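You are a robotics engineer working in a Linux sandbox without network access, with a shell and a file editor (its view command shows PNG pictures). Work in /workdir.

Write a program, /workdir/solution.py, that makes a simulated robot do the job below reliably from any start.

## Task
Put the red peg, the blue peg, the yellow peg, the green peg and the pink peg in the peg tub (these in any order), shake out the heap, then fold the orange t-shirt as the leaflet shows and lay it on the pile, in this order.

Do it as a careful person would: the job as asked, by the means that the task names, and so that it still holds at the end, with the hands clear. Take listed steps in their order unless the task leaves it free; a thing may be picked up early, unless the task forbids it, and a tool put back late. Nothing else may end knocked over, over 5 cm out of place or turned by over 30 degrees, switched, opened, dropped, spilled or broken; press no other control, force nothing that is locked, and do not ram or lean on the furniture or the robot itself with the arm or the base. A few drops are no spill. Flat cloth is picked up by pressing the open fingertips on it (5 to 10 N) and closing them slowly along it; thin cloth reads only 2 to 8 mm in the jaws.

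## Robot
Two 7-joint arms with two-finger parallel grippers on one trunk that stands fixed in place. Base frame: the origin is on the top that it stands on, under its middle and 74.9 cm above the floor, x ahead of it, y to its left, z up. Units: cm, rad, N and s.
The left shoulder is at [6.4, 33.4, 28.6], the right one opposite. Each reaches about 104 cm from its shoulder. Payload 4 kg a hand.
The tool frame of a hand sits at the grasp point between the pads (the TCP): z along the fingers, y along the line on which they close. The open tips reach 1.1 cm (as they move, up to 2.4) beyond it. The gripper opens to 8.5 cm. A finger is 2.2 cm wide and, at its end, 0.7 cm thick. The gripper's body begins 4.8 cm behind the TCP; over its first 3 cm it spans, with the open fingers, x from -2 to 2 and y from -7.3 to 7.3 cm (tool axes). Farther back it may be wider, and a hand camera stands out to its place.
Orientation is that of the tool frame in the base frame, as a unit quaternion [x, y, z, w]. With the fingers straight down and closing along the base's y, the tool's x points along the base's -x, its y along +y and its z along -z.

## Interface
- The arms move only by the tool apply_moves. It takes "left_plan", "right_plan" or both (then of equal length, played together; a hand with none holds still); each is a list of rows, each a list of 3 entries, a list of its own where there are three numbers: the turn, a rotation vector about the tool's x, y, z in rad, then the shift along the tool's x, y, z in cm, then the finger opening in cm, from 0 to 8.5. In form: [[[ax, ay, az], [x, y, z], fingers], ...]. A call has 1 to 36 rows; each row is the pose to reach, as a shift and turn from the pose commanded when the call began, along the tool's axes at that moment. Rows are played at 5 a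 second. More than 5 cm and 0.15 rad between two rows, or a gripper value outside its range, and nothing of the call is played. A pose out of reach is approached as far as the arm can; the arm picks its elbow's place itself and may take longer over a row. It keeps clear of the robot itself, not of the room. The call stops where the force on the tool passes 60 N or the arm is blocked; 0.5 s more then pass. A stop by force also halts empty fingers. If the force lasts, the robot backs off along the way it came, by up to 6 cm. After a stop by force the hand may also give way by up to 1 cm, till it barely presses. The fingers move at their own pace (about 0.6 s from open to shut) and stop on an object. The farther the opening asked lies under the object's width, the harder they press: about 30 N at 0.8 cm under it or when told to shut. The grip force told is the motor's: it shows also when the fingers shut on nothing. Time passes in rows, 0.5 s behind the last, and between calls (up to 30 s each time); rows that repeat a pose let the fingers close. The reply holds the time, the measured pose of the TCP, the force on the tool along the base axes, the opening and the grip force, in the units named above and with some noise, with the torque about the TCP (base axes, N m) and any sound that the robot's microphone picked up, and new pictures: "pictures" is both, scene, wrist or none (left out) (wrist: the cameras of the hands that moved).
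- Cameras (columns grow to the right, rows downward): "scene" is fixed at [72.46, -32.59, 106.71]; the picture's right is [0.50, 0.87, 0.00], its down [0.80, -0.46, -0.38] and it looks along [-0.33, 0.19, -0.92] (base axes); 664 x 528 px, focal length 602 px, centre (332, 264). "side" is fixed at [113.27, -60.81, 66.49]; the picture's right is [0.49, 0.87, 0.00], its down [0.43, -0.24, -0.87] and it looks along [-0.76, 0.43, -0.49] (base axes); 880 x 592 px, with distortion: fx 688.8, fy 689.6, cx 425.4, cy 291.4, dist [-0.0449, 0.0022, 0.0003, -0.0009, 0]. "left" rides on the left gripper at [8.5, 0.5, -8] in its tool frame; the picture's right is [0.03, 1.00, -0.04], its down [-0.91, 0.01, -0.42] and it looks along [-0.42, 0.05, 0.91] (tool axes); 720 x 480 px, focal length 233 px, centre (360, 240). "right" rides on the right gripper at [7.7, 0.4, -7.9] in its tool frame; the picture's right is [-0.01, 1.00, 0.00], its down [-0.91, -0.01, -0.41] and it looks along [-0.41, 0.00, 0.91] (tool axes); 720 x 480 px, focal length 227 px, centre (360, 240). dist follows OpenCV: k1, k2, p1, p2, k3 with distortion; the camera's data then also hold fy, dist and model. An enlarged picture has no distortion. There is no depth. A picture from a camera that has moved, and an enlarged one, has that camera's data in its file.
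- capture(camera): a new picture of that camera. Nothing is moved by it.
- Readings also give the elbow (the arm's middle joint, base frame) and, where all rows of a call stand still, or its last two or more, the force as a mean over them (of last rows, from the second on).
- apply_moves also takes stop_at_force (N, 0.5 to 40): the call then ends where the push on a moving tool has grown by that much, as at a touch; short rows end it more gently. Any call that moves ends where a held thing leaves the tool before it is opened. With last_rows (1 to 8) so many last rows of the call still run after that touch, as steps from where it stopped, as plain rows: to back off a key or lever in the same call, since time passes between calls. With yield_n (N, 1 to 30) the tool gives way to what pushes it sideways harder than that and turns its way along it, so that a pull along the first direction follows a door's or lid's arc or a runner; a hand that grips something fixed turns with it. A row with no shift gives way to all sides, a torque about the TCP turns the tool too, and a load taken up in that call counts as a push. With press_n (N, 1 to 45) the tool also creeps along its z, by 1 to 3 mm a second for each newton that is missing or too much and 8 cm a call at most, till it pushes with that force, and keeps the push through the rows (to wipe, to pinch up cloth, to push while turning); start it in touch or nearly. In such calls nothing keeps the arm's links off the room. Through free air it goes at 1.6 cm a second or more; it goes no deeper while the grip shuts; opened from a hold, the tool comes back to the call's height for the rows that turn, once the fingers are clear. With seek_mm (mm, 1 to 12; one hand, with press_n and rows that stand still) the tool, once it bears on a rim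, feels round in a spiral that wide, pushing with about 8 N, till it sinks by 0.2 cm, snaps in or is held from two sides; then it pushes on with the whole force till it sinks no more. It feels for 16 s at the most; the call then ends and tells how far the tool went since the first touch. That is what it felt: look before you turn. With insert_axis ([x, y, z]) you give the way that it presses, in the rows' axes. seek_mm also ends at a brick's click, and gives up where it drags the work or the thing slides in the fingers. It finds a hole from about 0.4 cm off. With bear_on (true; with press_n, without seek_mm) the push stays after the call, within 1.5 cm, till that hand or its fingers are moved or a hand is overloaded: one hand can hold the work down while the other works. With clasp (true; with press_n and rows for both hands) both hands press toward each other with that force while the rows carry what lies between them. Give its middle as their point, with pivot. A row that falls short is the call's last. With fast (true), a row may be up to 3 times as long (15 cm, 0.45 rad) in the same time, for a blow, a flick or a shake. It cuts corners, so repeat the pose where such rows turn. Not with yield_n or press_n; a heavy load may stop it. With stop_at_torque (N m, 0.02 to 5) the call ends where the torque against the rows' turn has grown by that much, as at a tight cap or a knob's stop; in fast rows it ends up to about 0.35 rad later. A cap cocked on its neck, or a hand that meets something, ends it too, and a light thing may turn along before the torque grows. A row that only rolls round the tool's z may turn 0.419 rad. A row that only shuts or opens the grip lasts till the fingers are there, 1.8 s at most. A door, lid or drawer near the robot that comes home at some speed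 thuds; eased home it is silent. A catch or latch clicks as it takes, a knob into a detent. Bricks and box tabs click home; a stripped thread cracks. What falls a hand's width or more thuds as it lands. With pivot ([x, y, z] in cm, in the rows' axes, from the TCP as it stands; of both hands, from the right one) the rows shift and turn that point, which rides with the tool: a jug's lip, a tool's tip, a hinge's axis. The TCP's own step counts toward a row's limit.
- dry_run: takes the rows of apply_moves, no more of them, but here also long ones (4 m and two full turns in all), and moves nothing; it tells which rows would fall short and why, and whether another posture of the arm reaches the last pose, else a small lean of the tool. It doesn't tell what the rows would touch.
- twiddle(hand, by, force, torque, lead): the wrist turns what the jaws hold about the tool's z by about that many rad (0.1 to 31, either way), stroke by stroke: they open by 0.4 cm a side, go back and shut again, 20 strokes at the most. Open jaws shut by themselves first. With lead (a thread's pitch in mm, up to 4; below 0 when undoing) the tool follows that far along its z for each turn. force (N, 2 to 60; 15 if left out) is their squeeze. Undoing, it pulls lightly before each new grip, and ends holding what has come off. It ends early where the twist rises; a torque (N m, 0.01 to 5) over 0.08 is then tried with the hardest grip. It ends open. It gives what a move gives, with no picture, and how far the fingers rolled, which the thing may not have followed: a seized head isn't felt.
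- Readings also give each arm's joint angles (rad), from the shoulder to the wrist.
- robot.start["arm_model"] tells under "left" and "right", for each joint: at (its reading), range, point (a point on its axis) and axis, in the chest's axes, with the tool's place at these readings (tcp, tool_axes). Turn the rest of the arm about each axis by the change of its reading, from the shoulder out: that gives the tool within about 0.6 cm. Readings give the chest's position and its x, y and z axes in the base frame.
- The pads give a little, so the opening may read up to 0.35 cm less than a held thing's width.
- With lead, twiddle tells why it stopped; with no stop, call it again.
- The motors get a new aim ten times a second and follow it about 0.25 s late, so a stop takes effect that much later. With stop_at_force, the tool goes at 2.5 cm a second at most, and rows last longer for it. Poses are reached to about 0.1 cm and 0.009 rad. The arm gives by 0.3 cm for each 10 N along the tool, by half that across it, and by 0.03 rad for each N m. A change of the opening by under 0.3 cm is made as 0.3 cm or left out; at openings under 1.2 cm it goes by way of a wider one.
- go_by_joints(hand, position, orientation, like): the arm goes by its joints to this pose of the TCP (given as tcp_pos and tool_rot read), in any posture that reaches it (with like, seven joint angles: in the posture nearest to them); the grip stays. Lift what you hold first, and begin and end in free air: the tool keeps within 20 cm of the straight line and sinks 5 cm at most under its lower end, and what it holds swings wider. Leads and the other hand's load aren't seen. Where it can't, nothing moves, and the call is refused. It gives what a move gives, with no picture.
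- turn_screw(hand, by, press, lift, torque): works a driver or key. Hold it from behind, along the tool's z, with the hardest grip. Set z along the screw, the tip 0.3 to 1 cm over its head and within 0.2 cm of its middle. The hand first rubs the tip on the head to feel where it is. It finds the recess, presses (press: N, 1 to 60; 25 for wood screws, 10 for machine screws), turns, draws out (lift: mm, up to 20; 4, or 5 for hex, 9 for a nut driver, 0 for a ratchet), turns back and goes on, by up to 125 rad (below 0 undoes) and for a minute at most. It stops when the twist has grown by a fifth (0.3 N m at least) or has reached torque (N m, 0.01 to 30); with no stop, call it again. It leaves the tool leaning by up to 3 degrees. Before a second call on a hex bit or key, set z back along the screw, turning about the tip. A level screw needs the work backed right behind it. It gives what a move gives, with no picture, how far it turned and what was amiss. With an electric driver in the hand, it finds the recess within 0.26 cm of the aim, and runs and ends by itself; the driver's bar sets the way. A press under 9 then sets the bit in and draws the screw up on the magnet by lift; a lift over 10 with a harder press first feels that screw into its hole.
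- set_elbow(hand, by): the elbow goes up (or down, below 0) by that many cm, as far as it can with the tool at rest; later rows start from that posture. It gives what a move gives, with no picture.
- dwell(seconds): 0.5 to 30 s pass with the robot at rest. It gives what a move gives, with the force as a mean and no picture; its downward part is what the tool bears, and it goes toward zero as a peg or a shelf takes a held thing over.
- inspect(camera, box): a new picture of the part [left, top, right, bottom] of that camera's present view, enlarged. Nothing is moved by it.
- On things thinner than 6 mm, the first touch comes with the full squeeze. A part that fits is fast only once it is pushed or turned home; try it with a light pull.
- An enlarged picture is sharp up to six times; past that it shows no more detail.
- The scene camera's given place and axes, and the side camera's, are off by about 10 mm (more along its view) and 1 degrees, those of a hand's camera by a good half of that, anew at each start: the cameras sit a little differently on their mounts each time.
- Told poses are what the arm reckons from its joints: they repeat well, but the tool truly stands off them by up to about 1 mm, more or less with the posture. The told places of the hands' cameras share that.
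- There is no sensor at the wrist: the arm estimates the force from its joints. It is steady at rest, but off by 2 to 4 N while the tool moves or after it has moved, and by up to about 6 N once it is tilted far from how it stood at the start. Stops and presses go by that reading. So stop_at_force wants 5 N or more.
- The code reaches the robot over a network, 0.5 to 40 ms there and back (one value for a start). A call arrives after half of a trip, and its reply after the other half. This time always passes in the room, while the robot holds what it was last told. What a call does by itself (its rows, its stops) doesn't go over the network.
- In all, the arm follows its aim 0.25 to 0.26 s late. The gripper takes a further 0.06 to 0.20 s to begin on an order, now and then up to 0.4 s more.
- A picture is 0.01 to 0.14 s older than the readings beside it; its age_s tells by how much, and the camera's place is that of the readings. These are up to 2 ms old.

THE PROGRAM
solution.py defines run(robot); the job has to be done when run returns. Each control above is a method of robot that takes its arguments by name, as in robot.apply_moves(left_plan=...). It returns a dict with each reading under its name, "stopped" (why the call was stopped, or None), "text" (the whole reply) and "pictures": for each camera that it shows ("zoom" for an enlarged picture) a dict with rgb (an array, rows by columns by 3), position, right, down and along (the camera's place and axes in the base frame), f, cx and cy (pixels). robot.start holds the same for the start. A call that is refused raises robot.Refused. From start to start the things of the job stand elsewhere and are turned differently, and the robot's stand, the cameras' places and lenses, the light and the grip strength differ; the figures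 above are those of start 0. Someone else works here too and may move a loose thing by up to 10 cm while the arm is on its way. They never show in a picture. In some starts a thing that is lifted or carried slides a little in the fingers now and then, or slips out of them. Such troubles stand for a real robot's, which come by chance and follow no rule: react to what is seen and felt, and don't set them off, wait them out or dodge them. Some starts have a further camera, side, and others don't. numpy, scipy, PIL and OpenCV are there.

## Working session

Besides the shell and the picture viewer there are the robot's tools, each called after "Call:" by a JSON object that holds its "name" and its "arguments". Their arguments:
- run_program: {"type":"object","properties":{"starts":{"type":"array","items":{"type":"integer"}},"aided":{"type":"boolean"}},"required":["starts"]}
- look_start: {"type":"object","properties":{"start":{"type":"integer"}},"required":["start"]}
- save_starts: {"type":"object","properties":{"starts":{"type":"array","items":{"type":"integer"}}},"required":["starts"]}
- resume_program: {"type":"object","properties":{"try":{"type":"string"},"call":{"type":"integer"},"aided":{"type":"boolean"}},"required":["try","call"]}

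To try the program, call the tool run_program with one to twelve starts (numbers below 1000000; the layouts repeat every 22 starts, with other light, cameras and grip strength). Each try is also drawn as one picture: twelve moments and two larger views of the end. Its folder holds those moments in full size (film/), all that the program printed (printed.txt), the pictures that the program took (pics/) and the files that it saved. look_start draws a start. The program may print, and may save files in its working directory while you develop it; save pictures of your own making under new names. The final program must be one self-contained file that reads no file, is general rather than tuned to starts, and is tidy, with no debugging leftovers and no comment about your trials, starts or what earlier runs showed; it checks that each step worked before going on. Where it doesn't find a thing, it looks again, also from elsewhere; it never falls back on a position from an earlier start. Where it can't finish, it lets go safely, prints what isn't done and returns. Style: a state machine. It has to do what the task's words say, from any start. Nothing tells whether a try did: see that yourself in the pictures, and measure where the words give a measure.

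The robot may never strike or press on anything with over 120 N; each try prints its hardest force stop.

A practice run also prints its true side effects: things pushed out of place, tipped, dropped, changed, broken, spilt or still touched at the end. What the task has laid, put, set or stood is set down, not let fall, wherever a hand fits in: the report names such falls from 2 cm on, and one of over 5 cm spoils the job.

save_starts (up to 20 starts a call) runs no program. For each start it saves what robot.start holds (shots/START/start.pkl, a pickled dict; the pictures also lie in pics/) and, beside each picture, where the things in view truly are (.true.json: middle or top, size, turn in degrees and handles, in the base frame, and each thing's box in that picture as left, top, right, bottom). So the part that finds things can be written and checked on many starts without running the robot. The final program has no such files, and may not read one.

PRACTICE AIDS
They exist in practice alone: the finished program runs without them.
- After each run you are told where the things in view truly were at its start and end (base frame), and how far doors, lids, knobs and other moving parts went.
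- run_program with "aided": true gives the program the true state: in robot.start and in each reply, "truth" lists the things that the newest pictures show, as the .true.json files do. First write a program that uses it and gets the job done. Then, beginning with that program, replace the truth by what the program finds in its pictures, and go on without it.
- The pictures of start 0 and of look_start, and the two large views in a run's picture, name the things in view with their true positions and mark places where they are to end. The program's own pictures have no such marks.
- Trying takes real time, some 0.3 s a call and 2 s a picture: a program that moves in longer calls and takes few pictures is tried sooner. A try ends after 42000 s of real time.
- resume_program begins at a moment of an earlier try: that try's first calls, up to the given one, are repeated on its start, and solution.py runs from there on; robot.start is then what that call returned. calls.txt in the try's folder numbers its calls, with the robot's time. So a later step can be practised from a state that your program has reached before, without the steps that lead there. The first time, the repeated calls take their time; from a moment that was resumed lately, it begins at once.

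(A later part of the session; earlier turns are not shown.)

```bash
cd /workdir && cat dev/src/00_head.py dev/src/10_arms.py
```

```text
"""Put the pegs in their tub, shake out the orange t-shirt, fold it and lay it on the pile.

Lengths are in cm and angles in rad, in the robot's base frame. Job, at the end of the
file, is the state machine; Arms plans and plays its moves; Room and Shirt hold what the
pictures show.
"""
import itertools
import math
from contextlib import contextmanager
from dataclasses import dataclass, replace

import cv2
import numpy as np
from scipy import ndimage
from scipy.optimize import least_squares
from scipy.spatial import cKDTree
from scipy.spatial.transform import Rotation

HANDS = ("left", "right")
SIDE = {"left": 1, "right": -1}
OTHER = {"left": "right", "right": "left"}
UP = np.array([0.0, 0.0, 1.0])
deg = math.radians


class Trouble(Exception):
    """A step did not go as planned."""


def norm(v):
    return np.linalg.norm(v, axis=-1)


def unit(v):
    v = np.asarray(v, float)
    return v / np.maximum(norm(v), 1e-9)[..., None]


def along(angle):
    return np.stack([np.cos(angle), np.sin(angle)], -1)


def angle_of(v):
    v = np.asarray(v, float)
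    return np.arctan2(v[..., 1], v[..., 0])


def across(v):
    """The level direction a quarter turn to the left of v."""
    v = np.asarray(v, float)
    return np.stack([-v[..., 1], v[..., 0]], -1)


def wrap(angle, period=2 * math.pi):
    return (angle + period / 2) % period - period / 2


def over(value, limit=0.0):
    return np.maximum(value - limit, 0.0)


def xyz(xy, z):
    xy = np.asarray(xy, float)[..., :2]
    return np.concatenate([xy, np.broadcast_to(z, xy.shape[:-1])[..., None]], -1)


@dataclass
class Frame:
    """A place on the table with a direction; local points are (ahead, to the left)."""
    origin: np.ndarray
    angle: float

    @property
    def ahead(self):
        return along(self.angle)

    @property
    def left(self):
        return across(self.ahead)

    def world(self, local):
        return self.origin + np.asarray(local, float) @ np.array([self.ahead, self.left])

    def local(self, world):
        return (np.asarray(world, float) - self.origin) @ np.array([self.ahead, self.left]).T

    def near(self, other, distance=1.5, turn=deg(5)):
        return norm(self.origin - other.origin) < distance and abs(wrap(self.angle - other.angle)) < turn

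    def corners(self, size):
        return self.world(np.array([[1, 1], [1, -1], [-1, -1], [-1, 1]]) * np.asarray(size) / 2)


# ---------------------------------------------------------------- the arms

SHOULDER = {hand: np.array([6.0, 33.0 * SIDE[hand], 28.6]) for hand in HANDS}
REST = {hand: np.array([42.0, 44.0 * SIDE[hand], 36.0]) for hand in HANDS}
UPPER_ARM, FOREARM, WRIST_TO_TCP = 42.1, 31.4, 31.0
UNDOABLE = 30.0

# The longest step and turn of a row; the last of these needs fast rows.
GENTLE, STEADY, BRISK = (2.5, 0.12), (4.2, 0.13), (9.0, 0.3)

# How far each ball of the hand and of the arm may stand off its place, as the arm picks its elbow's place itself.
SWAY = np.array([0, 0, 0, 0.5, 1.0] + [0] * 8 + [1.5, 2.5, 3.2, 3.5, 3.2, 2.5, 1.5])


def hand_balls(grip):
    """Balls (x, y, z, radius) that enclose the hand, in its tool frame; the first five lie on its axis."""
    finger, knuckle = grip / 2 + 0.4, 3.0 + grip / 4
    return np.array([(0, 0, -3, 1.5), (0, 0, -11, 4.5), (0, 0, -17, 4.2), (0, 0, -24, 4.5), (0, 0, -31, 5.2),
                     (0, finger, -1, 1.0), (0, -finger, -1, 1.0), (0, knuckle, -5.5, 2.3), (0, -knuckle, -5.5, 2.3),
                     (8.5, 0, -8.5, 2.6), (-3.9, 0, -11, 2.3), (6, 2.3, -17.5, 3), (6, -2.3, -17.5, 3)], float)


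def tip_offset(axes, grip):
    """From the TCP to the point between the fingertips that is level with their lowest edge."""
    beyond = np.sqrt(5.715 ** 2 - (np.asarray(grip) / 2 - 0.55) ** 2) - 3.27
    lower = np.abs(axes[..., 2, 1]) * (0.6 + np.asarray(grip) / 2)
    return axes[..., 2] * beyond[..., None] - axes[..., 0] * np.clip(5 * axes[..., 2:, 0], -1, 1) - lower[..., None] * UP


def tool_axes(heading, lean):
    """The camera's side faces `heading`; then the fingertips swing out from straight down by `lean`."""
    turn = Rotation.from_rotvec(xyz(-across(lean), 0.0)) * Rotation.from_rotvec(np.asarray(heading)[..., None] * UP)
    return turn.as_matrix() * [1, -1, -1]


def tool_of(poses):
    """The TCP and tool axes of poses, which are (fingertip x, y, z, heading, lean x, lean y, grip)."""
    axes = tool_axes(poses[..., 3], poses[..., 4:6])
    return poses[..., :3] - tip_offset(axes, poses[..., 6]), axes


def azimuth(hand, point):
    return angle_of(np.asarray(point)[..., :2] - SHOULDER[hand][:2])


def raised_elbow(hand, wrist):
    """The centre of the circle that the elbow can swing round, and the elbow at its highest."""
    span = np.clip(norm(wrist - SHOULDER[hand]), 12.0, UPPER_ARM + FOREARM - 0.05)[..., None]
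    line = unit(wrist - SHOULDER[hand])
    foot = (UPPER_ARM ** 2 - FOREARM ** 2 + span ** 2) / (2 * span)
    centre = SHOULDER[hand] + foot * line
    return centre, centre + np.sqrt(UPPER_ARM ** 2 - foot ** 2) * unit(UP - line * line[..., 2:])


def strain(hand, points):
    """A quick measure of how awkward places are for a hand's fingertips."""
    radius = norm(points[..., :2] - SHOULDER[hand][:2])
    upright, leaning = (np.sqrt(over(72.0 ** 2 - (points[..., 2] + 33.4 * math.cos(lean) - 28.6) ** 2))
                        + 33.4 * math.sin(lean) for lean in (deg(10), deg(60)))
    far = 2.0 * (over(radius, upright) / (leaning - upright)) ** 2 + 3.0 * over(radius, leaning - 1)
    return far + (over(28.0, radius) / 8) ** 3 + over(15.0, norm(points[..., :2] - SHOULDER[OTHER[hand]][:2]))


def pair_strain(left, right):
    """The same for both hands, with the cost of arms that come close or cross."""
    gaps = []
    for hand, own, other in (("left", left, right), ("right", right, left)):
        arm, offset = own[..., :2] - SHOULDER[hand][:2], other[..., :2] - SHOULDER[hand][:2]
        beside = -SIDE[hand] * (across(unit(arm)) * offset).sum(-1)
        gaps.append(np.where((unit(arm) * offset).sum(-1) < norm(arm), beside, norm(offset - arm)))
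    return strain("left", left) + strain("right", right) + (over(11.0, np.minimum(*gaps)) / 7) ** 2


@dataclass
class Way:
    """A point of a path for the fingertips; the planner picks how the hand is turned there."""
    at: np.ndarray
    grip: float = 0.0
    jaws: float = None          # if given, the jaws close level, along this direction
    slack: float = 0.0          # or up to this far off it
    tilt: float = deg(50)       # and the hand tilts about that line by no more than this
    cant: float = 0.0           # how far the jaws may be out of level
    pitch: float = 0.0          # the tilt about the jaws' line from which `tilt` counts
    lean: np.ndarray = None     # if given, the lean that would be best
    pile: Frame = None          # if given, the pile stands close by in this frame
    turn: float = 0.0           # how far what is held has turned since the last point
    sees: np.ndarray = None     # if given, `at` is a place for the camera, which has to see these points


class Stances:
    """Poses of a hand, with the room they need and their cost; with `most`, only so many of the cheapest."""

    def __init__(self, hand, poses, cost, room, most=None):
        tcp, axes = tool_of(poses)
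        shoulder, wrist = SHOULDER[hand], tcp - WRIST_TO_TCP * axes[..., 2]
        elbow = raised_elbow(hand, wrist)[1]
        on_hand = hand_balls(poses[:, 6].max())
        on_arm = [wrist + f * (elbow - wrist) for f in (0.25, 0.5, 0.75, 1.0)]
        on_arm += [elbow + f * (shoulder - elbow) for f in (0.2, 0.4, 0.6)]
        balls = np.concatenate([tcp[:, None] + on_hand[:, :3] @ axes.transpose(0, 2, 1), np.stack(on_arm, 1)], 1)
        self.radii = np.array([*on_hand[:, 3], 4.6, 4.6, 4.8, 6.0, 5.0, 5.0, 5.0])
        cost = cost + self._joint_cost(shoulder, elbow, wrist, axes) + 0.5 * norm(poses[:, 4:6])
        keep = cost < cost.min() + (25 if most else np.inf)
        cost, poses, balls = cost[keep], poses[keep], balls[keep]
        bulky = self.radii > 2
        columns = np.min([np.hypot(norm(balls[:, :13, :2] - s[:2]), over(balls[:, :13, 2], 33.0)) - 2.5 * (s is not shoulder)
                          for s in SHOULDER.values()], 0) - np.where(balls[:, :13, 2] > 20, 6.0, 4.6)
        spare = room.distance(balls) - self.radii
        cost += 3.0 * over(1.5, spare)[:, bulky].sum(1) + 0.3 * over(4.0, spare[:, bulky].min(1))
        cost += 1.2 * over(5.5, spare[:, 13:].min(1))
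        cost += 6.0 * over(self.radii + 0.5, balls[..., 2] - room.table)[:, bulky].sum(1)
        cost += 3.0 * over(self.radii[:13] + 1.5, columns).sum(1)
        keep = np.argsort(cost)[:most] if most else slice(None)
        self.poses, self.cost, self.balls = poses[keep], cost[keep], balls[keep]

    @staticmethod
    def _joint_cost(shoulder, elbow, wrist, axes):
        span, forearm = norm(wrist - shoulder), unit(wrist - elbow)
        outward = unit(xyz(wrist - shoulder, 0.0))
        pitch = np.arcsin((unit(elbow - shoulder) * outward).sum(-1))
        hinge = np.cross(forearm, axes[..., 2])
        bend = np.arccos(np.clip((forearm * axes[..., 2]).sum(-1), -1, 1))
        droop = np.arcsin(np.clip((hinge * np.cross(UP, outward)).sum(-1), -1, 1))
        roll = np.arccos(np.clip(-(unit(hinge) * axes[..., 1]).sum(-1), -1, 1))
        return (12 * over(span, 72.0) + 0.05 * over(span, 62.0) + 12 * over(26.0, span) + 1.5 * over(deg(10), pitch)
                + 40 * over(bend, deg(110)) + 12 * over(deg(18), droop) + 20 * over(roll, deg(145)) + 0.04 * roll ** 2)

    def gaps_to(self, other, choice, slim):
        """The gaps to one pose of the other arm; a slim arm has nothing standing off its axis."""
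        use = np.r_[0:5, 13:20] if slim else np.arange(20)
        balls, radii = other.balls[choice, use], (other.radii + SWAY)[use]
        flat = self.balls.reshape(-1, 3)
        apart = np.sqrt(over((flat ** 2).sum(1)[:, None] + (balls ** 2).sum(1) - 2 * flat @ balls.T))
        return ((apart - radii).min(1).reshape(len(self.poses), -1) - self.radii - SWAY).min(1)

    def gaps(self, other):
        """The gaps to the other arm, pose by pose."""
        apart = norm(self.balls[:, :, None] - other.balls[:, None])
        return (apart - (self.radii + SWAY)[:, None] - other.radii - SWAY).min((1, 2))


class Arms:
    """Plans and plays the moves of both arms."""

    def __init__(self, robot, room):
        self.robot, self.room, self.now = robot, room, robot.start
        self.grip = {hand: min(8.5, self.opening(hand)) for hand in HANDS}
        self.meetings = 0
        self.mount = {}
        for hand in HANDS:
            picture = robot.start["pictures"].get(hand) or robot.capture(camera=hand)["pictures"][hand]
            tcp, axes = self.tool(hand)
            self.mount[hand] = ((picture["position"] - tcp) @ axes,
                                np.array([picture["right"], picture["down"], picture["along"]]) @ axes,
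                                np.array([picture["cx"], picture["cy"]]) / picture["f"])

    def tool(self, hand):
        return np.array(self.now[hand + "_tcp_pos"]), Rotation.from_quat(self.now[hand + "_tool_rot"]).as_matrix()

    def pose(self, hand):
        tcp, axes = self.tool(hand)
        tip = tcp + tip_offset(axes, self.grip[hand])
        lean = unit(axes[:2, 2]) * math.acos(min(1.0, -axes[2, 2]))
        upright = Rotation.from_rotvec(xyz(across(lean), 0.0)).apply(axes[:, 0])
        heading = azimuth(hand, tip) + wrap(angle_of(upright) - azimuth(hand, tip))
        return np.array([*tip, heading, *lean, self.grip[hand]])

    def tip(self, hand):
        return self.pose(hand)[:3]

    def opening(self, hand):
        return float(self.now[hand + "_opening"])

    def force(self, hand):
        return np.array(self.now[hand + "_wrist_force"])

    def call(self, control, **arguments):
        try:
            reply = getattr(self.robot, control)(**arguments)
        except self.robot.Refused as refusal:
            raise Trouble(f"{control} was refused: {refusal}") from refusal
        if "left_tcp_pos" in reply:
            self.now = reply
        return reply

    # ---- planning

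    def nearness(self, gap):
        """The cost of a gap between the arms; it grows each time that they have been in each other's way."""
        return 6.0 * over(1.2, gap) + (0.25 + 0.5 * min(self.meetings, 3)) * over(4.5, gap)

    def stances(self, hand, way):
        facing = azimuth(hand, way.at)
        if way.jaws is None:
            turn, out, side = (np.radians(a).ravel() for a in np.meshgrid(
                np.arange(-150, 151, 15), (-45, -30, -15, 0, 12, 24, 36, 48, 60, 70), (-32, -14, 0, 14, 32)))
            heading = round(facing / deg(15)) * deg(15) + turn
            lean, cost = out[:, None] * along(facing) + side[:, None] * across(along(facing)), 0 * turn
        else:
            off, flip, out, side = (a.ravel() for a in np.meshgrid(
                np.linspace(-way.slack, way.slack, 1 + 2 * math.ceil(way.slack / deg(15) - 0.01)), (-1, 0, 1),
                np.linspace(-way.tilt, way.tilt, 1 + 2 * math.ceil(way.tilt / deg(7))),
                np.linspace(-way.cant, way.cant, 1 + 2 * math.ceil(way.cant / deg(8)))))
            heading = facing + wrap(way.jaws + math.pi / 2 + off - facing, math.pi) + flip * math.pi
            lean = (way.pitch + out[:, None]) * along(heading) + side[:, None] * across(along(heading))
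            cost = 4 * off ** 2 + 99 * (np.abs(heading - facing) > deg(165))
            cost += out ** 2 + 20 * side ** 2 if way.lean is None else 0
        if way.lean is not None:
            cost += 2.5 * norm(lean - way.lean) ** 2
        if way.pile:
            axes, balls = tool_axes(heading, lean), hand_balls(way.grip)
            points = way.at + balls[:, :3] @ axes.transpose(0, 2, 1) - tip_offset(axes, way.grip)[:, None]
            outside = xyz(np.abs(way.pile.local(points[..., :2])) - np.divide(PILE, 2), points[..., 2] - way.at[2] - FULL_PILE_TOP + 1)
            cost += 4 * over(balls[:, 3], norm(over(outside))).sum(1)
        tips = np.tile(np.asarray(way.at, float), (len(heading), 1))
        if way.sees is not None:
            shifts = np.repeat([-24.0, -16.0, -8.0, 0.0, 10.0], len(heading))
            heading, lean = np.tile(heading, 5), np.tile(lean, (5, 1))
            tips, cost = self._viewpoints(hand, way, way.at + shifts[:, None] * xyz(along(facing), 0.0), heading, lean)
            cost += 0.1 * np.abs(shifts)
        keep = cost < cost.min() + 12
        poses = np.column_stack([tips, heading, lean, np.full(len(tips), way.grip)])
        return Stances(hand, poses[keep], cost[keep], self.room, 450)

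    def _viewpoints(self, hand, way, cameras, heading, lean):
        """The fingertips' places for these places of the camera, and the cost of what it would miss."""
        offset, camera_axes, half_field = self.mount[hand]
        axes = tool_axes(heading, lean)
        rays = unit(way.sees - cameras[:, None]) @ axes
        seen = rays @ camera_axes.T
        outside = over(np.abs(np.arctan2(seen[..., :2], seen[..., 2:])), np.arctan(half_field) - 0.05).sum(-1)
        covered = over(np.arctan2(-rays[..., 0], rays[..., 2]), math.atan2(offset[0] - 1.8, 2.5 - offset[2]))
        return cameras - axes @ offset + tip_offset(axes, way.grip), 25 * (outside + covered).max(1)

    def plan(self, ways, from_here=True):
        """The cheapest poses through each hand's ways, and the cost of the worst point and of the whole.

        For a way that is None, the hand stays as it stands now.
        """
        count = len(next(iter(ways.values())))
        stances, steps = {}, {}
        for hand in HANDS if from_here else ways:
            path = [None] * from_here + ways.get(hand, [None] * count)
            still = Stances(hand, self.pose(hand)[None], 0.0, self.room)
            still.cost[:] = 0
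            known = {key: self.stances(hand, way) if way else still for key, way in {id(way): way for way in path}.items()}
            stances[hand] = [known[id(way)] for way in path]
            steps[hand] = [self._step_cost(a.poses, b.poses, way.turn if a is not b and way else 0.0)
                           for a, b, way in zip(stances[hand], stances[hand][1:], path[1:])]
        extra = {hand: [0.0] * len(stances[hand]) for hand in stances}
        chosen = {hand: self._cheapest(stances[hand], steps[hand], extra[hand]) for hand in stances}
        for slim, hand in itertools.product((True, False), HANDS) if len(stances) == 2 else ():
            extra[hand] = [self.nearness(own.gaps_to(other, choice, slim)) for own, other, choice
                           in zip(stances[hand], stances[OTHER[hand]], chosen[OTHER[hand]][0])]
            chosen[hand] = self._cheapest(stances[hand], steps[hand], extra[hand])
        worst = max((stance.cost + more)[choice] for hand in stances for stance, more, choice
                    in list(zip(stances[hand], extra[hand], chosen[hand][0]))[-count:])
        poses = {hand: np.array([s.poses[c] for s, c in zip(stances[hand], chosen[hand][0])])[-count:] for hand in ways}
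        return poses, worst, sum(total for _, total in chosen.values())

    @staticmethod
    def _step_cost(before, after, turn):
        before, after = before.astype(np.float32), after.astype(np.float32)
        twist = np.abs(after[None, :, 3] - before[:, None, 3] - np.float32(turn))
        swing = np.hypot(after[None, :, 4] - before[:, None, 4], after[None, :, 5] - before[:, None, 5])
        stiff = 1.5 if max(before[0, 6], after[0, 6]) < 2 else 0.15
        short = 1 + 20 * math.exp(-norm(after[0, :3] - before[0, :3]) / 3)
        return short * (stiff * twist + 0.3 * swing) + 0.2 * twist ** 2 + 0.6 * swing ** 2

    @staticmethod
    def _cheapest(stances, steps, extra):
        total, back = stances[0].cost + extra[0], []
        for stance, step, more in zip(stances[1:], steps, extra[1:]):
            through = total[:, None].astype(np.float32) + step
            back.append(through.argmin(0))
            total = through.min(0) + stance.cost + more
        choices = [int(total.argmin())]
        for pointers in reversed(back):
            choices.insert(0, int(pointers[choices[0]]))
        return choices, float(total.min())

    def cost(self, ways):
        return self.plan(ways, from_here=False)[2]

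    def route(self, ways, then):
        """Poses through the ways from which those in `then` can follow, and the cost of the worst point.

        More points are put in where the straight way between two poses is worse than either.
        """
        more = max(map(len, then.values()), default=0)
        for _ in range(3):
            count = len(next(iter(ways.values())))
            poses, worst, _ = self.plan({hand: path + then.get(hand, path[-1:] * more) for hand, path in ways.items()})
            paths = {hand: np.vstack([self.pose(hand), *poses.get(hand, [self.pose(hand)] * count)[:count]]) for hand in HANDS}
            left, right = (Stances(hand, np.linspace(path[:-1], path[1:], 7).reshape(-1, 7), 0.0, self.room)
                           for hand, path in paths.items())
            cost = (np.maximum(left.cost, right.cost) + self.nearness(left.gaps(right))).reshape(7, count)
            excess = cost.max(0) - np.maximum(cost[0], cost[-1])
            if excess.max() < 2:
                break
            ways = {hand: list(path) for hand, path in ways.items()}
            for k, (hand, path) in itertools.product(np.flatnonzero(excess >= 2)[::-1], ways.items()):
                way = path[k] and replace(path[k], turn=path[k].turn / 2)
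                path[k:k + 1] = [way and Way(paths[hand][k:k + 2, :3].mean(0), way.grip, turn=way.turn), way]
        return {hand: paths[hand][1:] for hand in ways}, max(worst, excess.max())

    # ---- moving

    def play(self, poses, pace=STEADY, hold=0, **options):
        """Go through the poses; returns whether a touch that was asked for ended the move."""
        paths = {hand: [self.pose(hand)] for hand in poses}
        for goals in zip(*poses.values()):
            stretches = [(path[-1], goal) for path, goal in zip(paths.values(), goals)]
            landing = pace[0] > 5 and any(goal[2] < min(start[2] - 1, self.room.table + 10) for start, goal in stretches)
            rows = next((n for n in range(1, 60) if all(self._within(hand, np.linspace(*stretch, n + 1), STEADY if landing else pace)
                                                        for hand, stretch in zip(paths, stretches))), 60)
            for path, stretch in zip(paths.values(), stretches):
                path.extend(np.linspace(*stretch, rows + 1)[1:])
        paths = {hand: np.array(path[1:] + path[-1:] * hold) for hand, path in paths.items()}
        if pace[0] > 5:
            options["fast"] = True
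        done, setbacks = 0, 0
        while done < len(next(iter(paths.values()))):
            part = {hand: path[done:done + 36] for hand, path in paths.items()}
            reply = self.call("apply_moves", pictures="none", **options,
                              **{hand + "_plan": self._rows(hand, path) for hand, path in part.items()})
            self.grip.update({hand: float(path[-1, 6]) for hand, path in part.items()})
            slipped = "left the tool" in (reply["stopped"] or "")
            if reply["stopped"] and not slipped:
                if "stop_at_force" in options:
                    return True
                raise Trouble(f"a move was stopped: {reply['stopped']}")
            misses = np.max([norm((path - self.pose(hand))[:, :6] * [1, 1, 1, 0, 5, 5]) for hand, path in part.items()], 0)
            if not slipped and (misses[-1] < 1.5 or "press_n" in options):
                done += 36
                continue
            if slipped and any(self.opening(hand) < self.grip[hand] + 0.08 for hand in part if self.grip[hand] < 2):
                raise Trouble("what was held left the fingers")
            if setbacks > 2 or not (slipped or any([self.raise_elbow(hand) for hand in part])):
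                self.meetings += "other arm" in reply["text"]
                raise Trouble("a move fell short")
            done, setbacks = done + int(misses.argmin()), setbacks + 1
        return False

    @staticmethod
    def _within(hand, path, pace):
        """Whether these rows keep to a pace, and ask no more of the shoulder and the elbow than they can follow."""
        tcp, axes = tool_of(path)
        turns = Rotation.from_matrix(axes[:-1].transpose(0, 2, 1) @ axes[1:]).magnitude()
        wrist = tcp - WRIST_TO_TCP * axes[..., 2]
        forearm = unit(wrist - raised_elbow(hand, wrist)[1])
        return (norm(np.diff(path[:, :3], axis=0)).max() <= pace[0] and norm(np.diff(tcp, axis=0)).max() <= pace[0] + 0.6
                and turns.max() <= pace[1] and norm(np.diff(forearm, axis=0)).max() <= max(0.16, pace[1] - 0.14)
                and np.abs(wrap(np.diff(azimuth(hand, wrist)))).max() <= 0.24)

    def _rows(self, hand, path):
        origin, start = self.tool(hand)
        tcp, axes = tool_of(path)
        turns, shifts = Rotation.from_matrix(start.T @ axes).as_rotvec(), (tcp - origin) @ start
        return [[t.tolist(), s.tolist(), float(g)] for t, s, g in zip(turns, shifts, np.clip(path[:, 6], 0, 8.5))]

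    def nudge(self, shifts, grip=None, **options):
        """Shift hands from where they are, through one offset or several, without turning them."""
        poses = {}
        for hand, offsets in shifts.items():
            poses[hand] = self.pose(hand) + np.pad(np.atleast_2d(offsets).astype(float), ((0, 0), (0, 4)))
            poses[hand][:, 6] = self.grip[hand] if grip is None else grip
        return self.play(poses, **options)

    def go(self, ways, then=None, **options):
        """Go through the ways, in poses from which the ways in `then` can follow."""
        return self.follow(*self.route(ways, then or {}), **options)

    def follow(self, poses, worst, **options):
        if worst > UNDOABLE:
            raise Trouble("the arms can't get there")
        return self.play(poses, **options)

    def travel(self, goals, clearance, then=None):
        """Take the hands over everything to their goals, at once or in turn; a hand without one goes to its rest."""
        goals = dict(goals)
        for hand in HANDS:
            if hand not in goals and norm(self.tip(hand) - REST[hand]) > 2:
                goals[hand] = Way(REST[hand], max(self.grip[hand], 3.0))
        if not goals:
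            return
        count = 1 + math.ceil(max(norm((goal.at - self.tip(hand))[:2]) for hand, goal in goals.items()) / 16)
        arcs = {hand: self._arc(hand, goal, clearance, count) for hand, goal in goals.items()}
        poses, worst = self.route(arcs, then or {})
        for first in HANDS if len(goals) == 2 and worst > 3 else ():
            ahead, behind = arcs[first], arcs[OTHER[first]]
            in_turn = self.route({first: ahead + ahead[-1:] * len(behind), OTHER[first]: [None] * len(ahead) + behind}, then or {})
            if in_turn[1] < worst - 1:
                poses, worst = in_turn
        self.follow(poses, worst, pace=BRISK)
        for hand in goals:
            self.raise_elbow(hand)
            if abs(self.now[hand + "_joint angles"][0] + SIDE[hand] * azimuth(hand, self.tip(hand))) > 1.7:
                self.unwind(hand, self.pose(hand)[:6])

    def _arc(self, hand, goal, clearance, count):
        """Ways round the shoulder to a goal, each high enough for the stretches before and after it."""
        end = goal.at if goal.sees is None else self.stances(hand, goal).poses[0, :3]
        ends = [(azimuth(hand, p), max(20.0, norm(p[:2] - SHOULDER[hand][:2])), p[2]) for p in (self.tip(hand), end)]
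        fine = np.linspace(*ends, 8 * count - 7)
        track = SHOULDER[hand][:2] + along(fine[:, 0]) * fine[:, 1:2]
        return [Way(xyz(track[k], max(fine[k, 2], self.room.highest(track[max(k - 8, 0):k + 9], 5.0) + 6.0,
                                      self.room.table + clearance)), goal.grip) for k in range(0, len(fine), 8)] + [goal]

    def rise(self, height):
        """Open both hands and take them up to at least that height, and toward the middle of their reach."""
        shifts = {}
        for hand in HANDS:
            tip = self.tip(hand)
            climb, radius = over(height, tip[2]), norm(tip[:2] - SHOULDER[hand][:2])
            back = xyz(along(azimuth(hand, tip)), 0.0) * np.clip(48 - radius, -0.8 * climb, 0.4 * climb)
            shifts[hand] = [min(climb, 5.0) * UP + 0.1 * back, climb * UP + back]
        self.nudge(shifts, grip=4.0)

    def part(self):
        """Take each hand a little up and, where there is room, away from the other arm."""
        poses = {}
        for hand in HANDS:
            outward = SIDE[hand] * across(along(azimuth(hand, self.tip(hand))))
            choices = self.pose(hand) + [[*(step * outward), 3, 0, 0, 0, 0] for step in (6, 3, 0)]
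            poses[hand] = Stances(hand, choices, np.arange(3.0), self.room, 1).poses
        self.play(poses)

    def swivel(self, hand):
        """How far the elbow has drifted from its highest place."""
        tcp, axes = self.tool(hand)
        return norm(raised_elbow(hand, tcp - WRIST_TO_TCP * axes[:, 2])[1] - self.now[hand + "_elbow"])

    def raise_elbow(self, hand):
        drifted = self.swivel(hand) > 8.5
        if drifted:
            self.call("set_elbow", hand=hand, by=20)
        return drifted

    def unwind(self, hand, pose):
        """Go by the joints to a pose high over the table, elbow up and wrist unwound."""
        tcp, axes = tool_of(np.array([*pose, self.grip[hand]]))
        self.call("go_by_joints", hand=hand, position=tcp.tolist(), orientation=Rotation.from_matrix(axes).as_quat().tolist(),
                  like=[float(-SIDE[hand] * azimuth(hand, tcp)), 0.4, 0.0, 1.5, 0.0, 1.2, 0.0])
```

```bash
cd /workdir && cat dev/src/20_view.py dev/src/22_eyes.py dev/src/25_room.py
```

```text
# ---------------------------------------------------------------- pictures

class Grid:
    """Square cells on the table, indexed [ahead, left] in a frame at their middle."""

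    def __init__(self, frame, size, cell):
        self.frame, self.cell = frame, cell
        self.shape = tuple(int(round(s / cell)) for s in size)
        self.middle = (np.array(self.shape) - 1) / 2
        self.xy = self.place(np.stack(np.indices(self.shape), -1))

    def place(self, index):
        return self.frame.world((np.asarray(index) - self.middle) * self.cell)

    def index(self, xy):
        return self.frame.local(np.asarray(xy)[..., :2]) / self.cell + self.middle

    def at(self, cells, xy):
        index = np.clip(np.rint(self.index(xy)), 0, np.array(self.shape) - 1).astype(int)
        return cells[index[..., 0], index[..., 1]]

    def area(self, mask):
        return np.count_nonzero(mask) * self.cell ** 2

    def depth(self, mask):
        """How far each cell lies inside the mask; below zero outside it."""
        inner, outer = (cv2.distanceTransform(m.astype(np.uint8), cv2.DIST_L2, 5) for m in (mask, ~mask))
        return (np.minimum(inner, 1e4) - np.minimum(outer, 1e4)) * self.cell

    def opened(self, mask, radius):
        return self.depth(self.depth(mask) > radius) >= -radius

    def closed(self, mask, radius):
        return self.depth(self.depth(mask) >= -radius) > radius

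    def blobs(self, mask, least):
        """The mask's connected parts of at least that area, the largest first."""
        _, labels, stats, _ = cv2.connectedComponentsWithStats(mask.astype(np.uint8), connectivity=4)
        areas = stats[1:, cv2.CC_STAT_AREA] * self.cell ** 2
        return [labels == k + 1 for k in np.argsort(-areas) if areas[k] >= least]

    def convex(self, mask):
        hull = cv2.convexHull(cv2.findNonZero(mask.astype(np.uint8)))
        return cv2.fillConvexPoly(np.zeros(self.shape, np.uint8), hull, 1) > 0

    def box(self, frame, size):
        return (np.abs(frame.local(self.xy)) <= np.asarray(size) / 2).all(-1)

    def rectangle(self, mask):
        """The tightest rectangle round the mask: a frame along its longer side, and its size."""
        a, b, c, _ = self.place(cv2.boxPoints(cv2.minAreaRect(np.argwhere(mask).astype(np.float32))))
        long, short = sorted((b - a, c - b), key=norm, reverse=True)
        return Frame((a + c) / 2, float(angle_of(long))), np.array([norm(long), norm(short)]) + self.cell


class View:
    """One picture. Its tones are log(red/green), log(blue/green) and log(green), less the table's."""

    def __init__(self, picture, hand, tint=None):
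        self.hand = hand
        self.rgb = np.ascontiguousarray(picture["rgb"], np.uint8)
        self.position = np.asarray(picture["position"], float)
        self.axes = np.array([picture["right"], picture["down"], picture["along"]], float)
        self.told = self.position, self.axes
        self.focal = float(picture["f"])
        self.centre = np.array([picture["cx"], picture["cy"]]) - 0.5
        red, green, blue = cv2.split(cv2.log(cv2.GaussianBlur(self.rgb.astype(np.float32), (0, 0), 0.7) + 4))
        self.tones = cv2.merge([red - green, blue - green, green])
        self.tint = self._table_tone(self._main_tint() if tint is None else tint)
        self.tones -= self.tint.astype(np.float32)

    def _main_tint(self):
        """The greenest of the colours that cover much of the space before the robot."""
        tones = self.sample(xyz(np.stack(np.mgrid[0:100, -45:50], -1), 0.0)).reshape(-1, 3)
        tones = tones[tones[:, 2] > 4.1]
        edges = np.arange(-0.6, 0.3, 0.01)
        counts = ndimage.gaussian_filter(np.histogram2d(tones[:, 0], tones[:, 1], [edges, edges])[0], 1.5)
        peaks = np.argwhere((counts == ndimage.maximum_filter(counts, 7)) & (counts >= 0.3 * counts.max()))
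        return np.array([*edges[peaks[0]], 5.2])

    def _table_tone(self, guess):
        tones = self.tones[::5, ::5].reshape(-1, 3)
        tones = tones[(norm(tones[:, :2] - guess[:2]) < 0.04) & (tones[:, 2] > 4.1)]
        return np.median(tones, 0) if len(tones) > 300 else guess

    def corrected(self, errors):
        """Apply this camera's shift (cm) and turn (degrees) from where it is told to be."""
        error, (position, axes) = errors[HANDS.index(self.hand)], self.told
        self.position = position + error[:3] @ axes
        self.axes = Rotation.from_rotvec(np.radians(error[3:])).as_matrix() @ axes
        return self

    def marks(self):
        """Rays, in the camera's axes, to spots that can be told apart, and their descriptions."""
        sift = cv2.SIFT_create(1200, contrastThreshold=0.015)
        spots, looks = sift.detectAndCompute(cv2.cvtColor(self.rgb, cv2.COLOR_RGB2GRAY), None)
        return unit(xyz((np.reshape([spot.pt for spot in spots], (-1, 2)) - 0.25 - self.centre) / self.focal, 1.0)), looks

    def pixels(self, points):
        seen = (points - self.position) @ self.axes.T
        flat = seen[..., :2] / np.maximum(seen[..., 2:], 0.5)
        return np.clip(flat * self.focal + self.centre, -9, 9999).astype(np.float32)

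    def sample(self, points):
        """The tones at a sheet of points; not a number where they are out of the picture."""
        return cv2.remap(self.tones, self.pixels(points), None, cv2.INTER_LINEAR,
                         borderMode=cv2.BORDER_CONSTANT, borderValue=(np.nan,) * 3)


WHITE = np.array([0.13, 0.06])


def is_table(tones):
    return (np.hypot(tones[..., 0], 0.7 * tones[..., 1]) < 0.06) & (np.abs(tones[..., 2] + 0.25) < 0.6)


def is_pale(tones):
    return (np.hypot(tones[..., 0] - WHITE[0], 0.7 * (tones[..., 1] - WHITE[1])) < 0.11) & ~is_table(tones)


def is_lit(tones):
    return tones[..., 2] > -0.8


def hue_and_strength(tones):
    colour = tones[..., :2] - WHITE
    return np.degrees(angle_of(colour)), norm(colour)


def is_orange(tones):
    hue, _ = hue_and_strength(tones)
    return (tones[..., 0] > 0.36) & (hue > -62) & (hue < 2)


class Eyes:
    """The hand cameras, with what their own pictures tell of how they sit on their brackets."""

    def __init__(self, arms):
        self.arms = arms
        self.tint = dict.fromkeys(HANDS)
        self.error = np.zeros((2, 6))

    def take(self, hand):
        view = View(self.arms.call("capture", camera=hand)["pictures"][hand], hand, self.tint[hand])
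        self.tint[hand] = view.tint if self.tint[hand] is None else self.tint[hand]
        return view.corrected(self.error)

    def enlarge(self, view, points):
        """A sharper picture of the part of a view that shows the points."""
        pixels, size = view.pixels(points), view.rgb.shape[1::-1]
        low, high = np.clip(pixels.min(0) - 8, 0, size), np.clip(pixels.max(0) + 8, 0, size)
        reply = self.arms.call("inspect", camera=view.hand, box=[int(v) for v in (*low, *high)])
        return View(reply["pictures"]["zoom"], view.hand, view.tint).corrected(self.error)

    def calibrate(self, views):
        """Shift and turn each camera on its bracket till the rays to marks seen in two views meet."""
        marks = [view.marks() for view in views]
        pairs = [(i, j, *marks[i][0][best.queryIdx], *marks[j][0][best.trainIdx])
                 for i, j in itertools.combinations(range(len(views)), 2) if min(len(marks[i][0]), len(marks[j][0])) > 2
                 for best, second in cv2.BFMatcher().knnMatch(marks[i][1], marks[j][1], k=2)
                 if best.distance < 0.8 * second.distance]

        def misses(error, pairs):
            for view in views:
                view.corrected(error.reshape(2, 6))
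            places, axes = np.array([v.position for v in views]), np.array([v.axes for v in views])
            i, j = pairs[:, :2].astype(int).T
            a, b = np.einsum("ni,nij->nj", pairs[:, 2:5], axes[i]), np.einsum("ni,nij->nj", pairs[:, 5:], axes[j])
            base, normal = places[j] - places[i], np.cross(a, b)
            depths = np.stack([(np.cross(base, ray) * normal).sum(1) for ray in (b, a)], 1) / (norm(normal)[:, None] ** 2 + 1e-9)
            sound = (depths.min(1) > 18) & (depths.max(1) < 250) & (norm(normal) > 0.1)
            return views[0].focal * (base * unit(normal)).sum(1) / (norm(depths) + 1e-9), sound

        def residuals(error, scale):
            miss = misses(error, pairs)[0]
            return np.r_[np.sign(miss) * np.sqrt(np.log1p((miss / scale) ** 2)), error / 0.6]

        pairs = np.reshape(pairs, (-1, 8))
        miss, sound = misses(self.error, pairs)
        pairs = pairs[sound & (np.abs(miss) < 12)]
        for scale in (3.0, 1.0, 0.4) if len(pairs) > 60 else ():
            self.error = least_squares(residuals, self.error.ravel(), args=(scale,)).x.reshape(2, 6)
        for view in views:
            view.corrected(self.error)


# ---------------------------------------------------------------- the things on the table

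LEAFLET, LEAFLET_TOP, LEAFLET_RIDGE = (42.0, 19.3), 26.5, 3.7
PILE_BOARD, PILE, PILE_TOP, FULL_PILE_TOP = (26.0, 21.0), (22.9, 18.9), 5.1, 9.5
PEG_BOARD, BOARD_TOP = (32.0, 17.0), 0.9
TUB, TUB_FLOOR, TUB_TOP = (14.0, 11.0), 1.3, 4.5
PEG_LENGTH, PEG_TOP = 7.4, 1.2
# Each peg's hue, and by how much its colour stands out at the least.
PEG_COLOURS = {"red": (-3, 0.3), "pink": (27, 0.17), "blue": (130, 0.33), "green": (-148, 0.3), "yellow": (-84, 0.16)}
POSTS = ((0.0, 0.0), (6.0, 33.0), (6.0, -33.0))


def fit_rectangle(grid, inside, outside, size, angles):
    """The frame in which a rectangle best covers `inside` and is ringed by `outside`, and how well."""
    cells = np.rint(np.asarray(size)[::-1] / grid.cell / 2 - 0.5).astype(int) * 2 + 1
    wider = cells + 2 * round(2.0 / grid.cell)
    maps = np.dstack([inside, outside]).astype(np.float32)
    fits = []
    for angle in angles:
        turn = cv2.getRotationMatrix2D(tuple(grid.middle[::-1]), -math.degrees(angle - grid.frame.angle), 1)
        turned = cv2.warpAffine(maps, turn, grid.shape[::-1])
        core, whole = (cv2.boxFilter(turned, -1, tuple(map(int, n)), normalize=False, borderType=cv2.BORDER_CONSTANT)
                       for n in (cells, wider))
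        score = core[..., 0] / cells.prod() + 0.5 * (whole - core)[..., 1] / (wider.prod() - cells.prod())
        best = np.argwhere(score >= score.max() - 1e-3)
        best = best[norm(best - best[0]) * grid.cell < 4].mean(0)
        fits.append((Frame(Frame(grid.frame.origin, angle).world((best - grid.middle) * grid.cell), angle),
                     score.max() / 1.5))
    return max(fits, key=lambda fit: fit[1])


class Room:
    """The table and what stands on it."""

    def __init__(self):
        self.grid = Grid(Frame(np.array([45.0, 0.0]), 0.0), (190, 190), 1.0)
        self.table = -0.4
        self.top = np.ones(self.grid.shape, bool)
        self.bare = self.top
        self.leaflet = self.pile = self.board = self.tub = self.heap = None
        self.update()

    def survey(self, views):
        """Find the table's top, and each thing by the patch of the top that it hides in every view."""
        grid = self.grid

        def share(test, height):
            tones = [view.sample(xyz(grid.xy, self.table + height)) for view in views]
            return sum(test(t) & is_lit(t) for t in tones) / np.maximum(sum(is_lit(t) for t in tones), 1)

        green = share(is_table, 0.0)
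        parts = grid.blobs(grid.opened(green > 0.55, 2.0), 150)
        if not parts:
            return False
        joined = grid.blobs(grid.closed(np.any(parts, 0), 3.0) | grid.opened(green > 0.2, 2.0), 150)[0]
        self.top = grid.box(*grid.rectangle(np.any(parts, 0) & joined))
        self.bare = grid.opened(green > 0, 1.5) & self.top
        hidden = self.top & ~self.bare
        heaps = grid.blobs((share(is_orange, 2.0) > 0.7) & hidden, 60)
        self.heap = grid.xy[heaps[0]].mean(0) if heaps else None
        pale, heap = share(is_pale, 3.5), heaps[0] if heaps else 0
        looks = {PEG_BOARD: 1 - 0.25 * pale, PILE_BOARD: 0.75 + 0.25 * pale, LEAFLET: 0.75 + 0.25 * pale}

        def explain(left, sizes):
            choices = [(0.0, {})]
            for size in sizes:
                frame, score = fit_rectangle(grid, left * looks[size], self.bare, size, np.radians(np.arange(0, 180, 4)))
                if score > 0.6:
                    rest, frames = explain(left * ~grid.box(frame, size), sizes - {size})
                    choices.append((score + rest, {size: frame, **frames}))
            return max(choices, key=lambda choice: choice[0])

        self.board, self.pile, self.leaflet = map(explain(hidden * (1 - 0.5 * heap), set(looks))[1].get, looks)
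        if self.leaflet:
            self.leaflet = self._fit_leaflet(views)
        if self.board:
            ends = [Frame(self.board.world((s * 10.0, 0)), self.board.angle + math.pi / 2) for s in (1, -1)]
            self.tub = max(ends, key=lambda end: pale[grid.box(end, TUB)].mean())
        self.update()
        return all(thing is not None for thing in (self.leaflet, self.pile, self.board, self.heap))

    def _fit_leaflet(self, views):
        """The frame, near the one found, in which the least of the table shows through the leaflet's edges."""
        gable = np.array([(0, -LEAFLET[1] / 2, 0), (0, LEAFLET_RIDGE, LEAFLET_TOP), (0, LEAFLET[1] / 2, 0)])
        near, far = (gable + (end * LEAFLET[0] / 2, 0, self.table) for end in (-1, 1))
        edges = np.linspace(np.r_[near, near[:2], far[:2]], np.r_[far, near[1:], far[1:]], 12).reshape(-1, 3)
        frames = [Frame(self.leaflet.world((u, v)), self.leaflet.angle + deg(turn) + flip) for u, v, turn, flip
                  in itertools.product(range(-7, 8), range(-3, 4), (-4, -2, 0, 2, 4), (0, math.pi))]
        points = np.array([xyz(frame.world(edges[:, :2]), edges[:, 2]) for frame in frames])
        return frames[np.argmin(sum(is_table(view.sample(points)).sum(1) for view in views)
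                                + [0.3 * norm(frame.origin - self.leaflet.origin) for frame in frames])]

    @contextmanager
    def without_pile(self):
        """Leave the pile out of the maps while moves of the pile itself are planned."""
        self.update(with_pile=False)
        try:
            yield
        finally:
            self.update()

    def update(self, with_pile=True):
        """Work out the heights of things, the distances from them and the space left for cloth."""
        grid = self.grid
        self.floor = np.zeros(grid.shape)
        if self.board:
            self.floor[grid.box(self.board, PEG_BOARD)] = BOARD_TOP
        self.heights = np.zeros(grid.shape)
        if self.pile and with_pile:
            self.heights[grid.box(self.pile, PILE_BOARD)] = BOARD_TOP
            self.heights[grid.box(self.pile, PILE)] = FULL_PILE_TOP
        if self.tub:
            self.heights[grid.box(self.tub, TUB)] = TUB_TOP
        if self.leaflet:
            side, half = self.leaflet.local(grid.xy)[..., 1], LEAFLET[1] / 2 + 1
            roof = np.interp(side, [-half, LEAFLET_RIDGE - 1, LEAFLET_RIDGE + 1, half], [1, LEAFLET_TOP, LEAFLET_TOP, 1])
            self.heights = np.where(grid.box(self.leaflet, np.add(LEAFLET, 1)), roof, self.heights)
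        posts = np.min([norm(grid.xy - post) for post in POSTS], 0)
        self.clear = np.minimum(grid.depth(self.heights == 0), posts - 6.0)
        self.inland = grid.depth(self.top)
        self.levels = np.array([h for h in np.arange(2.0, LEAFLET_TOP + 1, 2.5) if (self.heights >= h).any()])
        self.gaps = np.dstack([np.zeros(grid.shape + (0,))] + [over(grid.depth(self.heights < h), 0.5) for h in self.levels])

    def distance(self, points):
        """How far points are from the things on the table and from the trunk."""
        rise = over(points[..., 2:] - self.table - self.levels)
        things = np.hypot(self.grid.at(self.gaps, points), rise).min(-1, initial=99.0)
        return np.minimum(things, norm(points[..., :2]) - np.where(points[..., 2] < 14, 5.5, 3.5))

    def surface(self, xy):
        """The height of what cloth would lie on at these places."""
        tops = ((self.board, PEG_BOARD, BOARD_TOP), (self.pile, PILE_BOARD, BOARD_TOP), (self.pile, PILE, PILE_TOP))
        return self.table + np.max([top * (np.abs(frame.local(xy)) < np.add(size, 0.4) / 2).all(-1) for frame, size, top in tops], 0)

    def highest(self, xy, within):
        """The height of the tallest thing near any of these places."""
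        near = self.grid.at(self.gaps, xy).reshape(-1, len(self.levels) or 1).min(0, initial=99.0) < within
        return self.table + max([0.0, *self.levels[near[:len(self.levels)]]])


def find_pile(view, room):
    """The pile's frame, pointing to its collar; None if it does not show."""
    def cream_patches(grid):
        tones = view.sample(xyz(grid.xy, room.table + PILE_TOP - 0.8))
        cream = is_pale(tones) & (tones[..., 2] > -0.25) & room.grid.at(room.inland > -6, grid.xy)
        return tones, cream, grid.blobs(grid.opened(grid.closed(cream, 0.5), 3.0), 200)

    wide, fits = Grid(room.pile, (90, 90), 0.5), []
    taken = wide.box(room.leaflet, LEAFLET) | wide.box(room.board, PEG_BOARD)
    for patch in cream_patches(wide)[2]:
        grid = Grid(Frame(wide.xy[patch].mean(0), 0.0), (44, 44), 0.25)
        tones, cream, _ = cream_patches(grid)
        cream &= norm(tones[..., :2] - np.nanmedian(tones[wide.at(patch, grid.xy)], 0)[:2]) < 0.06
        frame = grid.frame
        for turns in (np.arange(-90, 90, 6), np.arange(-4, 5)):
            frame, score = fit_rectangle(grid, cream, ~cream, np.subtract(PILE, 1.2), frame.angle + np.radians(turns))
        shade = cv2.morphologyEx(cv2.GaussianBlur(np.nan_to_num(tones[..., 2]), (0, 0), 1.5), cv2.MORPH_BLACKHAT,
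                                 np.ones((17, 17), np.uint8))
        if score > 0.75 and wide.area(patch) < 750 and wide.area(patch & taken) < 100:
            fits.append((score, max((replace(frame, angle=frame.angle + a) for a in (0, math.pi)),
                                    key=lambda f: shade[grid.box(replace(f, origin=f.world((6.5, 0))), (7, 11))].mean())))
    return max(fits, key=lambda fit: fit[0], default=(0, None))[1]


def find_tub(view, room):
    """The tub's frame, along its longer side; None if it does not show."""
    grid = Grid(room.tub, (40, 40), 0.2)
    tones = view.sample(xyz(grid.xy, room.table + TUB_TOP))
    wood = (tones[..., 0] > 0.14) & (tones[..., 0] < 0.36) & is_lit(tones) & grid.box(room.board, PEG_BOARD)
    if grid.area(wood) < 20:
        return None
    steel = is_pale(tones) & is_lit(tones) & (tones[..., 1] > np.percentile(tones[wood, 1], 30) + 0.11)
    steel = ndimage.binary_fill_holes(grid.closed(grid.opened(steel, 0.25), 0.8))
    unsure = ~steel & (~is_lit(tones) | (hue_and_strength(tones)[1] > 0.45))
    frame = room.tub
    for turns in (np.arange(-90, 90, 6), np.arange(-4, 5)):
        frame, score = fit_rectangle(grid, steel + 0.6 * unsure, ~steel, TUB, frame.angle + np.radians(turns))
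    return frame if score > 0.8 else None


def find_board(view, room):
    """The peg board's frame, more exactly than the survey gave it."""
    grid = Grid(room.board, (56, 42), 0.2)
    tones = view.sample(xyz(grid.xy, room.table + BOARD_TOP))
    wood, frame = (tones[..., 0] > 0.1) & (tones[..., 2] > -0.45), room.board
    for turns in (np.arange(-12, 13, 3), np.arange(-2, 2.1, 0.5)):
        frame, score = fit_rectangle(grid, wood | grid.box(room.tub, np.subtract(TUB, 2)), ~wood, PEG_BOARD,
                                     frame.angle + np.radians(turns))
    return frame if score > 0.75 else room.board


@dataclass
class Peg:
    colour: str
    frame: Frame
    foot: float
    length: float


def find_pegs(view, room, grid):
    """The best match outside the tub for each peg: a narrow patch that has more of its colour than what is round it."""
    tones = view.sample(xyz(grid.xy, room.table + 1.3))
    colours = np.nan_to_num(tones[..., :2] - WHITE).astype(np.float32)
    usable = (tones[..., 2] + np.maximum(over(tones[..., 0]), tones[..., 1]) > -0.75) & (room.grid.at(room.inland, grid.xy) > -2)
    usable &= ~grid.box(room.leaflet, LEAFLET) & ~grid.box(room.tub, TUB) & (norm(grid.xy - room.heap) > 14)
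    wood = colours[usable & grid.box(room.board, PEG_BOARD)]
    wood = np.median(wood, 0) if len(wood) * grid.cell ** 2 > 40 else np.zeros(2)
    disc = cv2.getStructuringElement(cv2.MORPH_ELLIPSE, (round(1.8 / grid.cell) * 2 + 1,) * 2)
    found = []
    for colour, (hue, least) in PEG_COLOURS.items():
        rise = cv2.morphologyEx(over(colours @ along(deg(hue)), over(wood @ along(deg(hue)))), cv2.MORPH_TOPHAT, disc)
        rise *= usable & (unit(colours) @ along(deg(hue)) > 0.7)
        for patch in grid.blobs(grid.closed(rise > 0.6 * least, 0.4), 2.5):
            peak = np.percentile(rise[patch], 85)
            blob = grid.blobs(grid.closed(patch & (rise > 0.45 * peak), 0.4), 0)[0]
            frame, size = grid.rectangle(blob)
            tone = np.median(colours[patch & (rise >= peak)], 0)
            off = abs(wrap(angle_of(tone) - deg(hue)))
            fits = 3.5 < size[0] < 9.8 and 0.8 < size[1] < 3.6 and room.grid.at(room.top, frame.origin)
            if fits and peak > least and off < deg(30):
                spread = grid.xy[blob] - grid.xy[blob].mean(0)
                frame.angle = float(angle_of(np.linalg.eigh(spread.T @ spread)[1][:, 1]))
                frame.origin = frame.world((0, frame.local(grid.xy[grid.convex(blob)].mean(0))[1]))
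                levels = room.surface(frame.world([(-3, 0), (0, 0), (3, 0)]))
                foot = float(max(levels[1], levels[::2].mean()))
                scale = (view.position[2] - foot - 0.6 * PEG_TOP) / (view.position[2] - room.table - 1.3)
                frame.origin = view.position[:2] + (frame.origin - view.position[:2]) * scale
                doubt = abs(size[0] - PEG_LENGTH) + 5 * off + 2 * abs(math.log(norm(tone) / (0.42 if colour == "pink" else 0.75)))
                found.append((doubt, Peg(colour, frame, foot, size[0])))
    pegs = {}
    for _, peg in sorted(found, key=lambda match: match[0]):
        if peg.colour not in pegs and all((np.abs(p.frame.local(peg.frame.origin)) > (3, 1)).any() for p in pegs.values()):
            pegs[peg.colour] = peg
    return pegs


def peg_grip(peg, others, room):
    """Where along a peg to grip it, how wide, and from what level, so that the fingers come down on nothing else."""
    grips = []
    for shift, opening in itertools.product(np.arange(-2.4, 2.5, 0.8), (4.0, 3.0)):
        beside = np.linspace(0.9, opening / 2 + 1.0, 4)
        fingers = peg.frame.world(list(itertools.product(shift + np.array([-1.4, 0, 1.4]), np.r_[beside, -beside])))
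        level = max(peg.foot, room.surface(fingers).max())
        things = [(room.tub, TUB)] + [(other.frame, (PEG_LENGTH, 1.9)) for other in others]
        blocked = sum((np.abs(frame.local(fingers)) < np.divide(size, 2)).all(-1).sum() for frame, size in things)
        grips.append((4 * (level - peg.foot) + 0.5 * abs(shift) + 0.6 * (opening < 4) + 0.7 * blocked, shift, opening, level))
    return min(grips)[1:]
```

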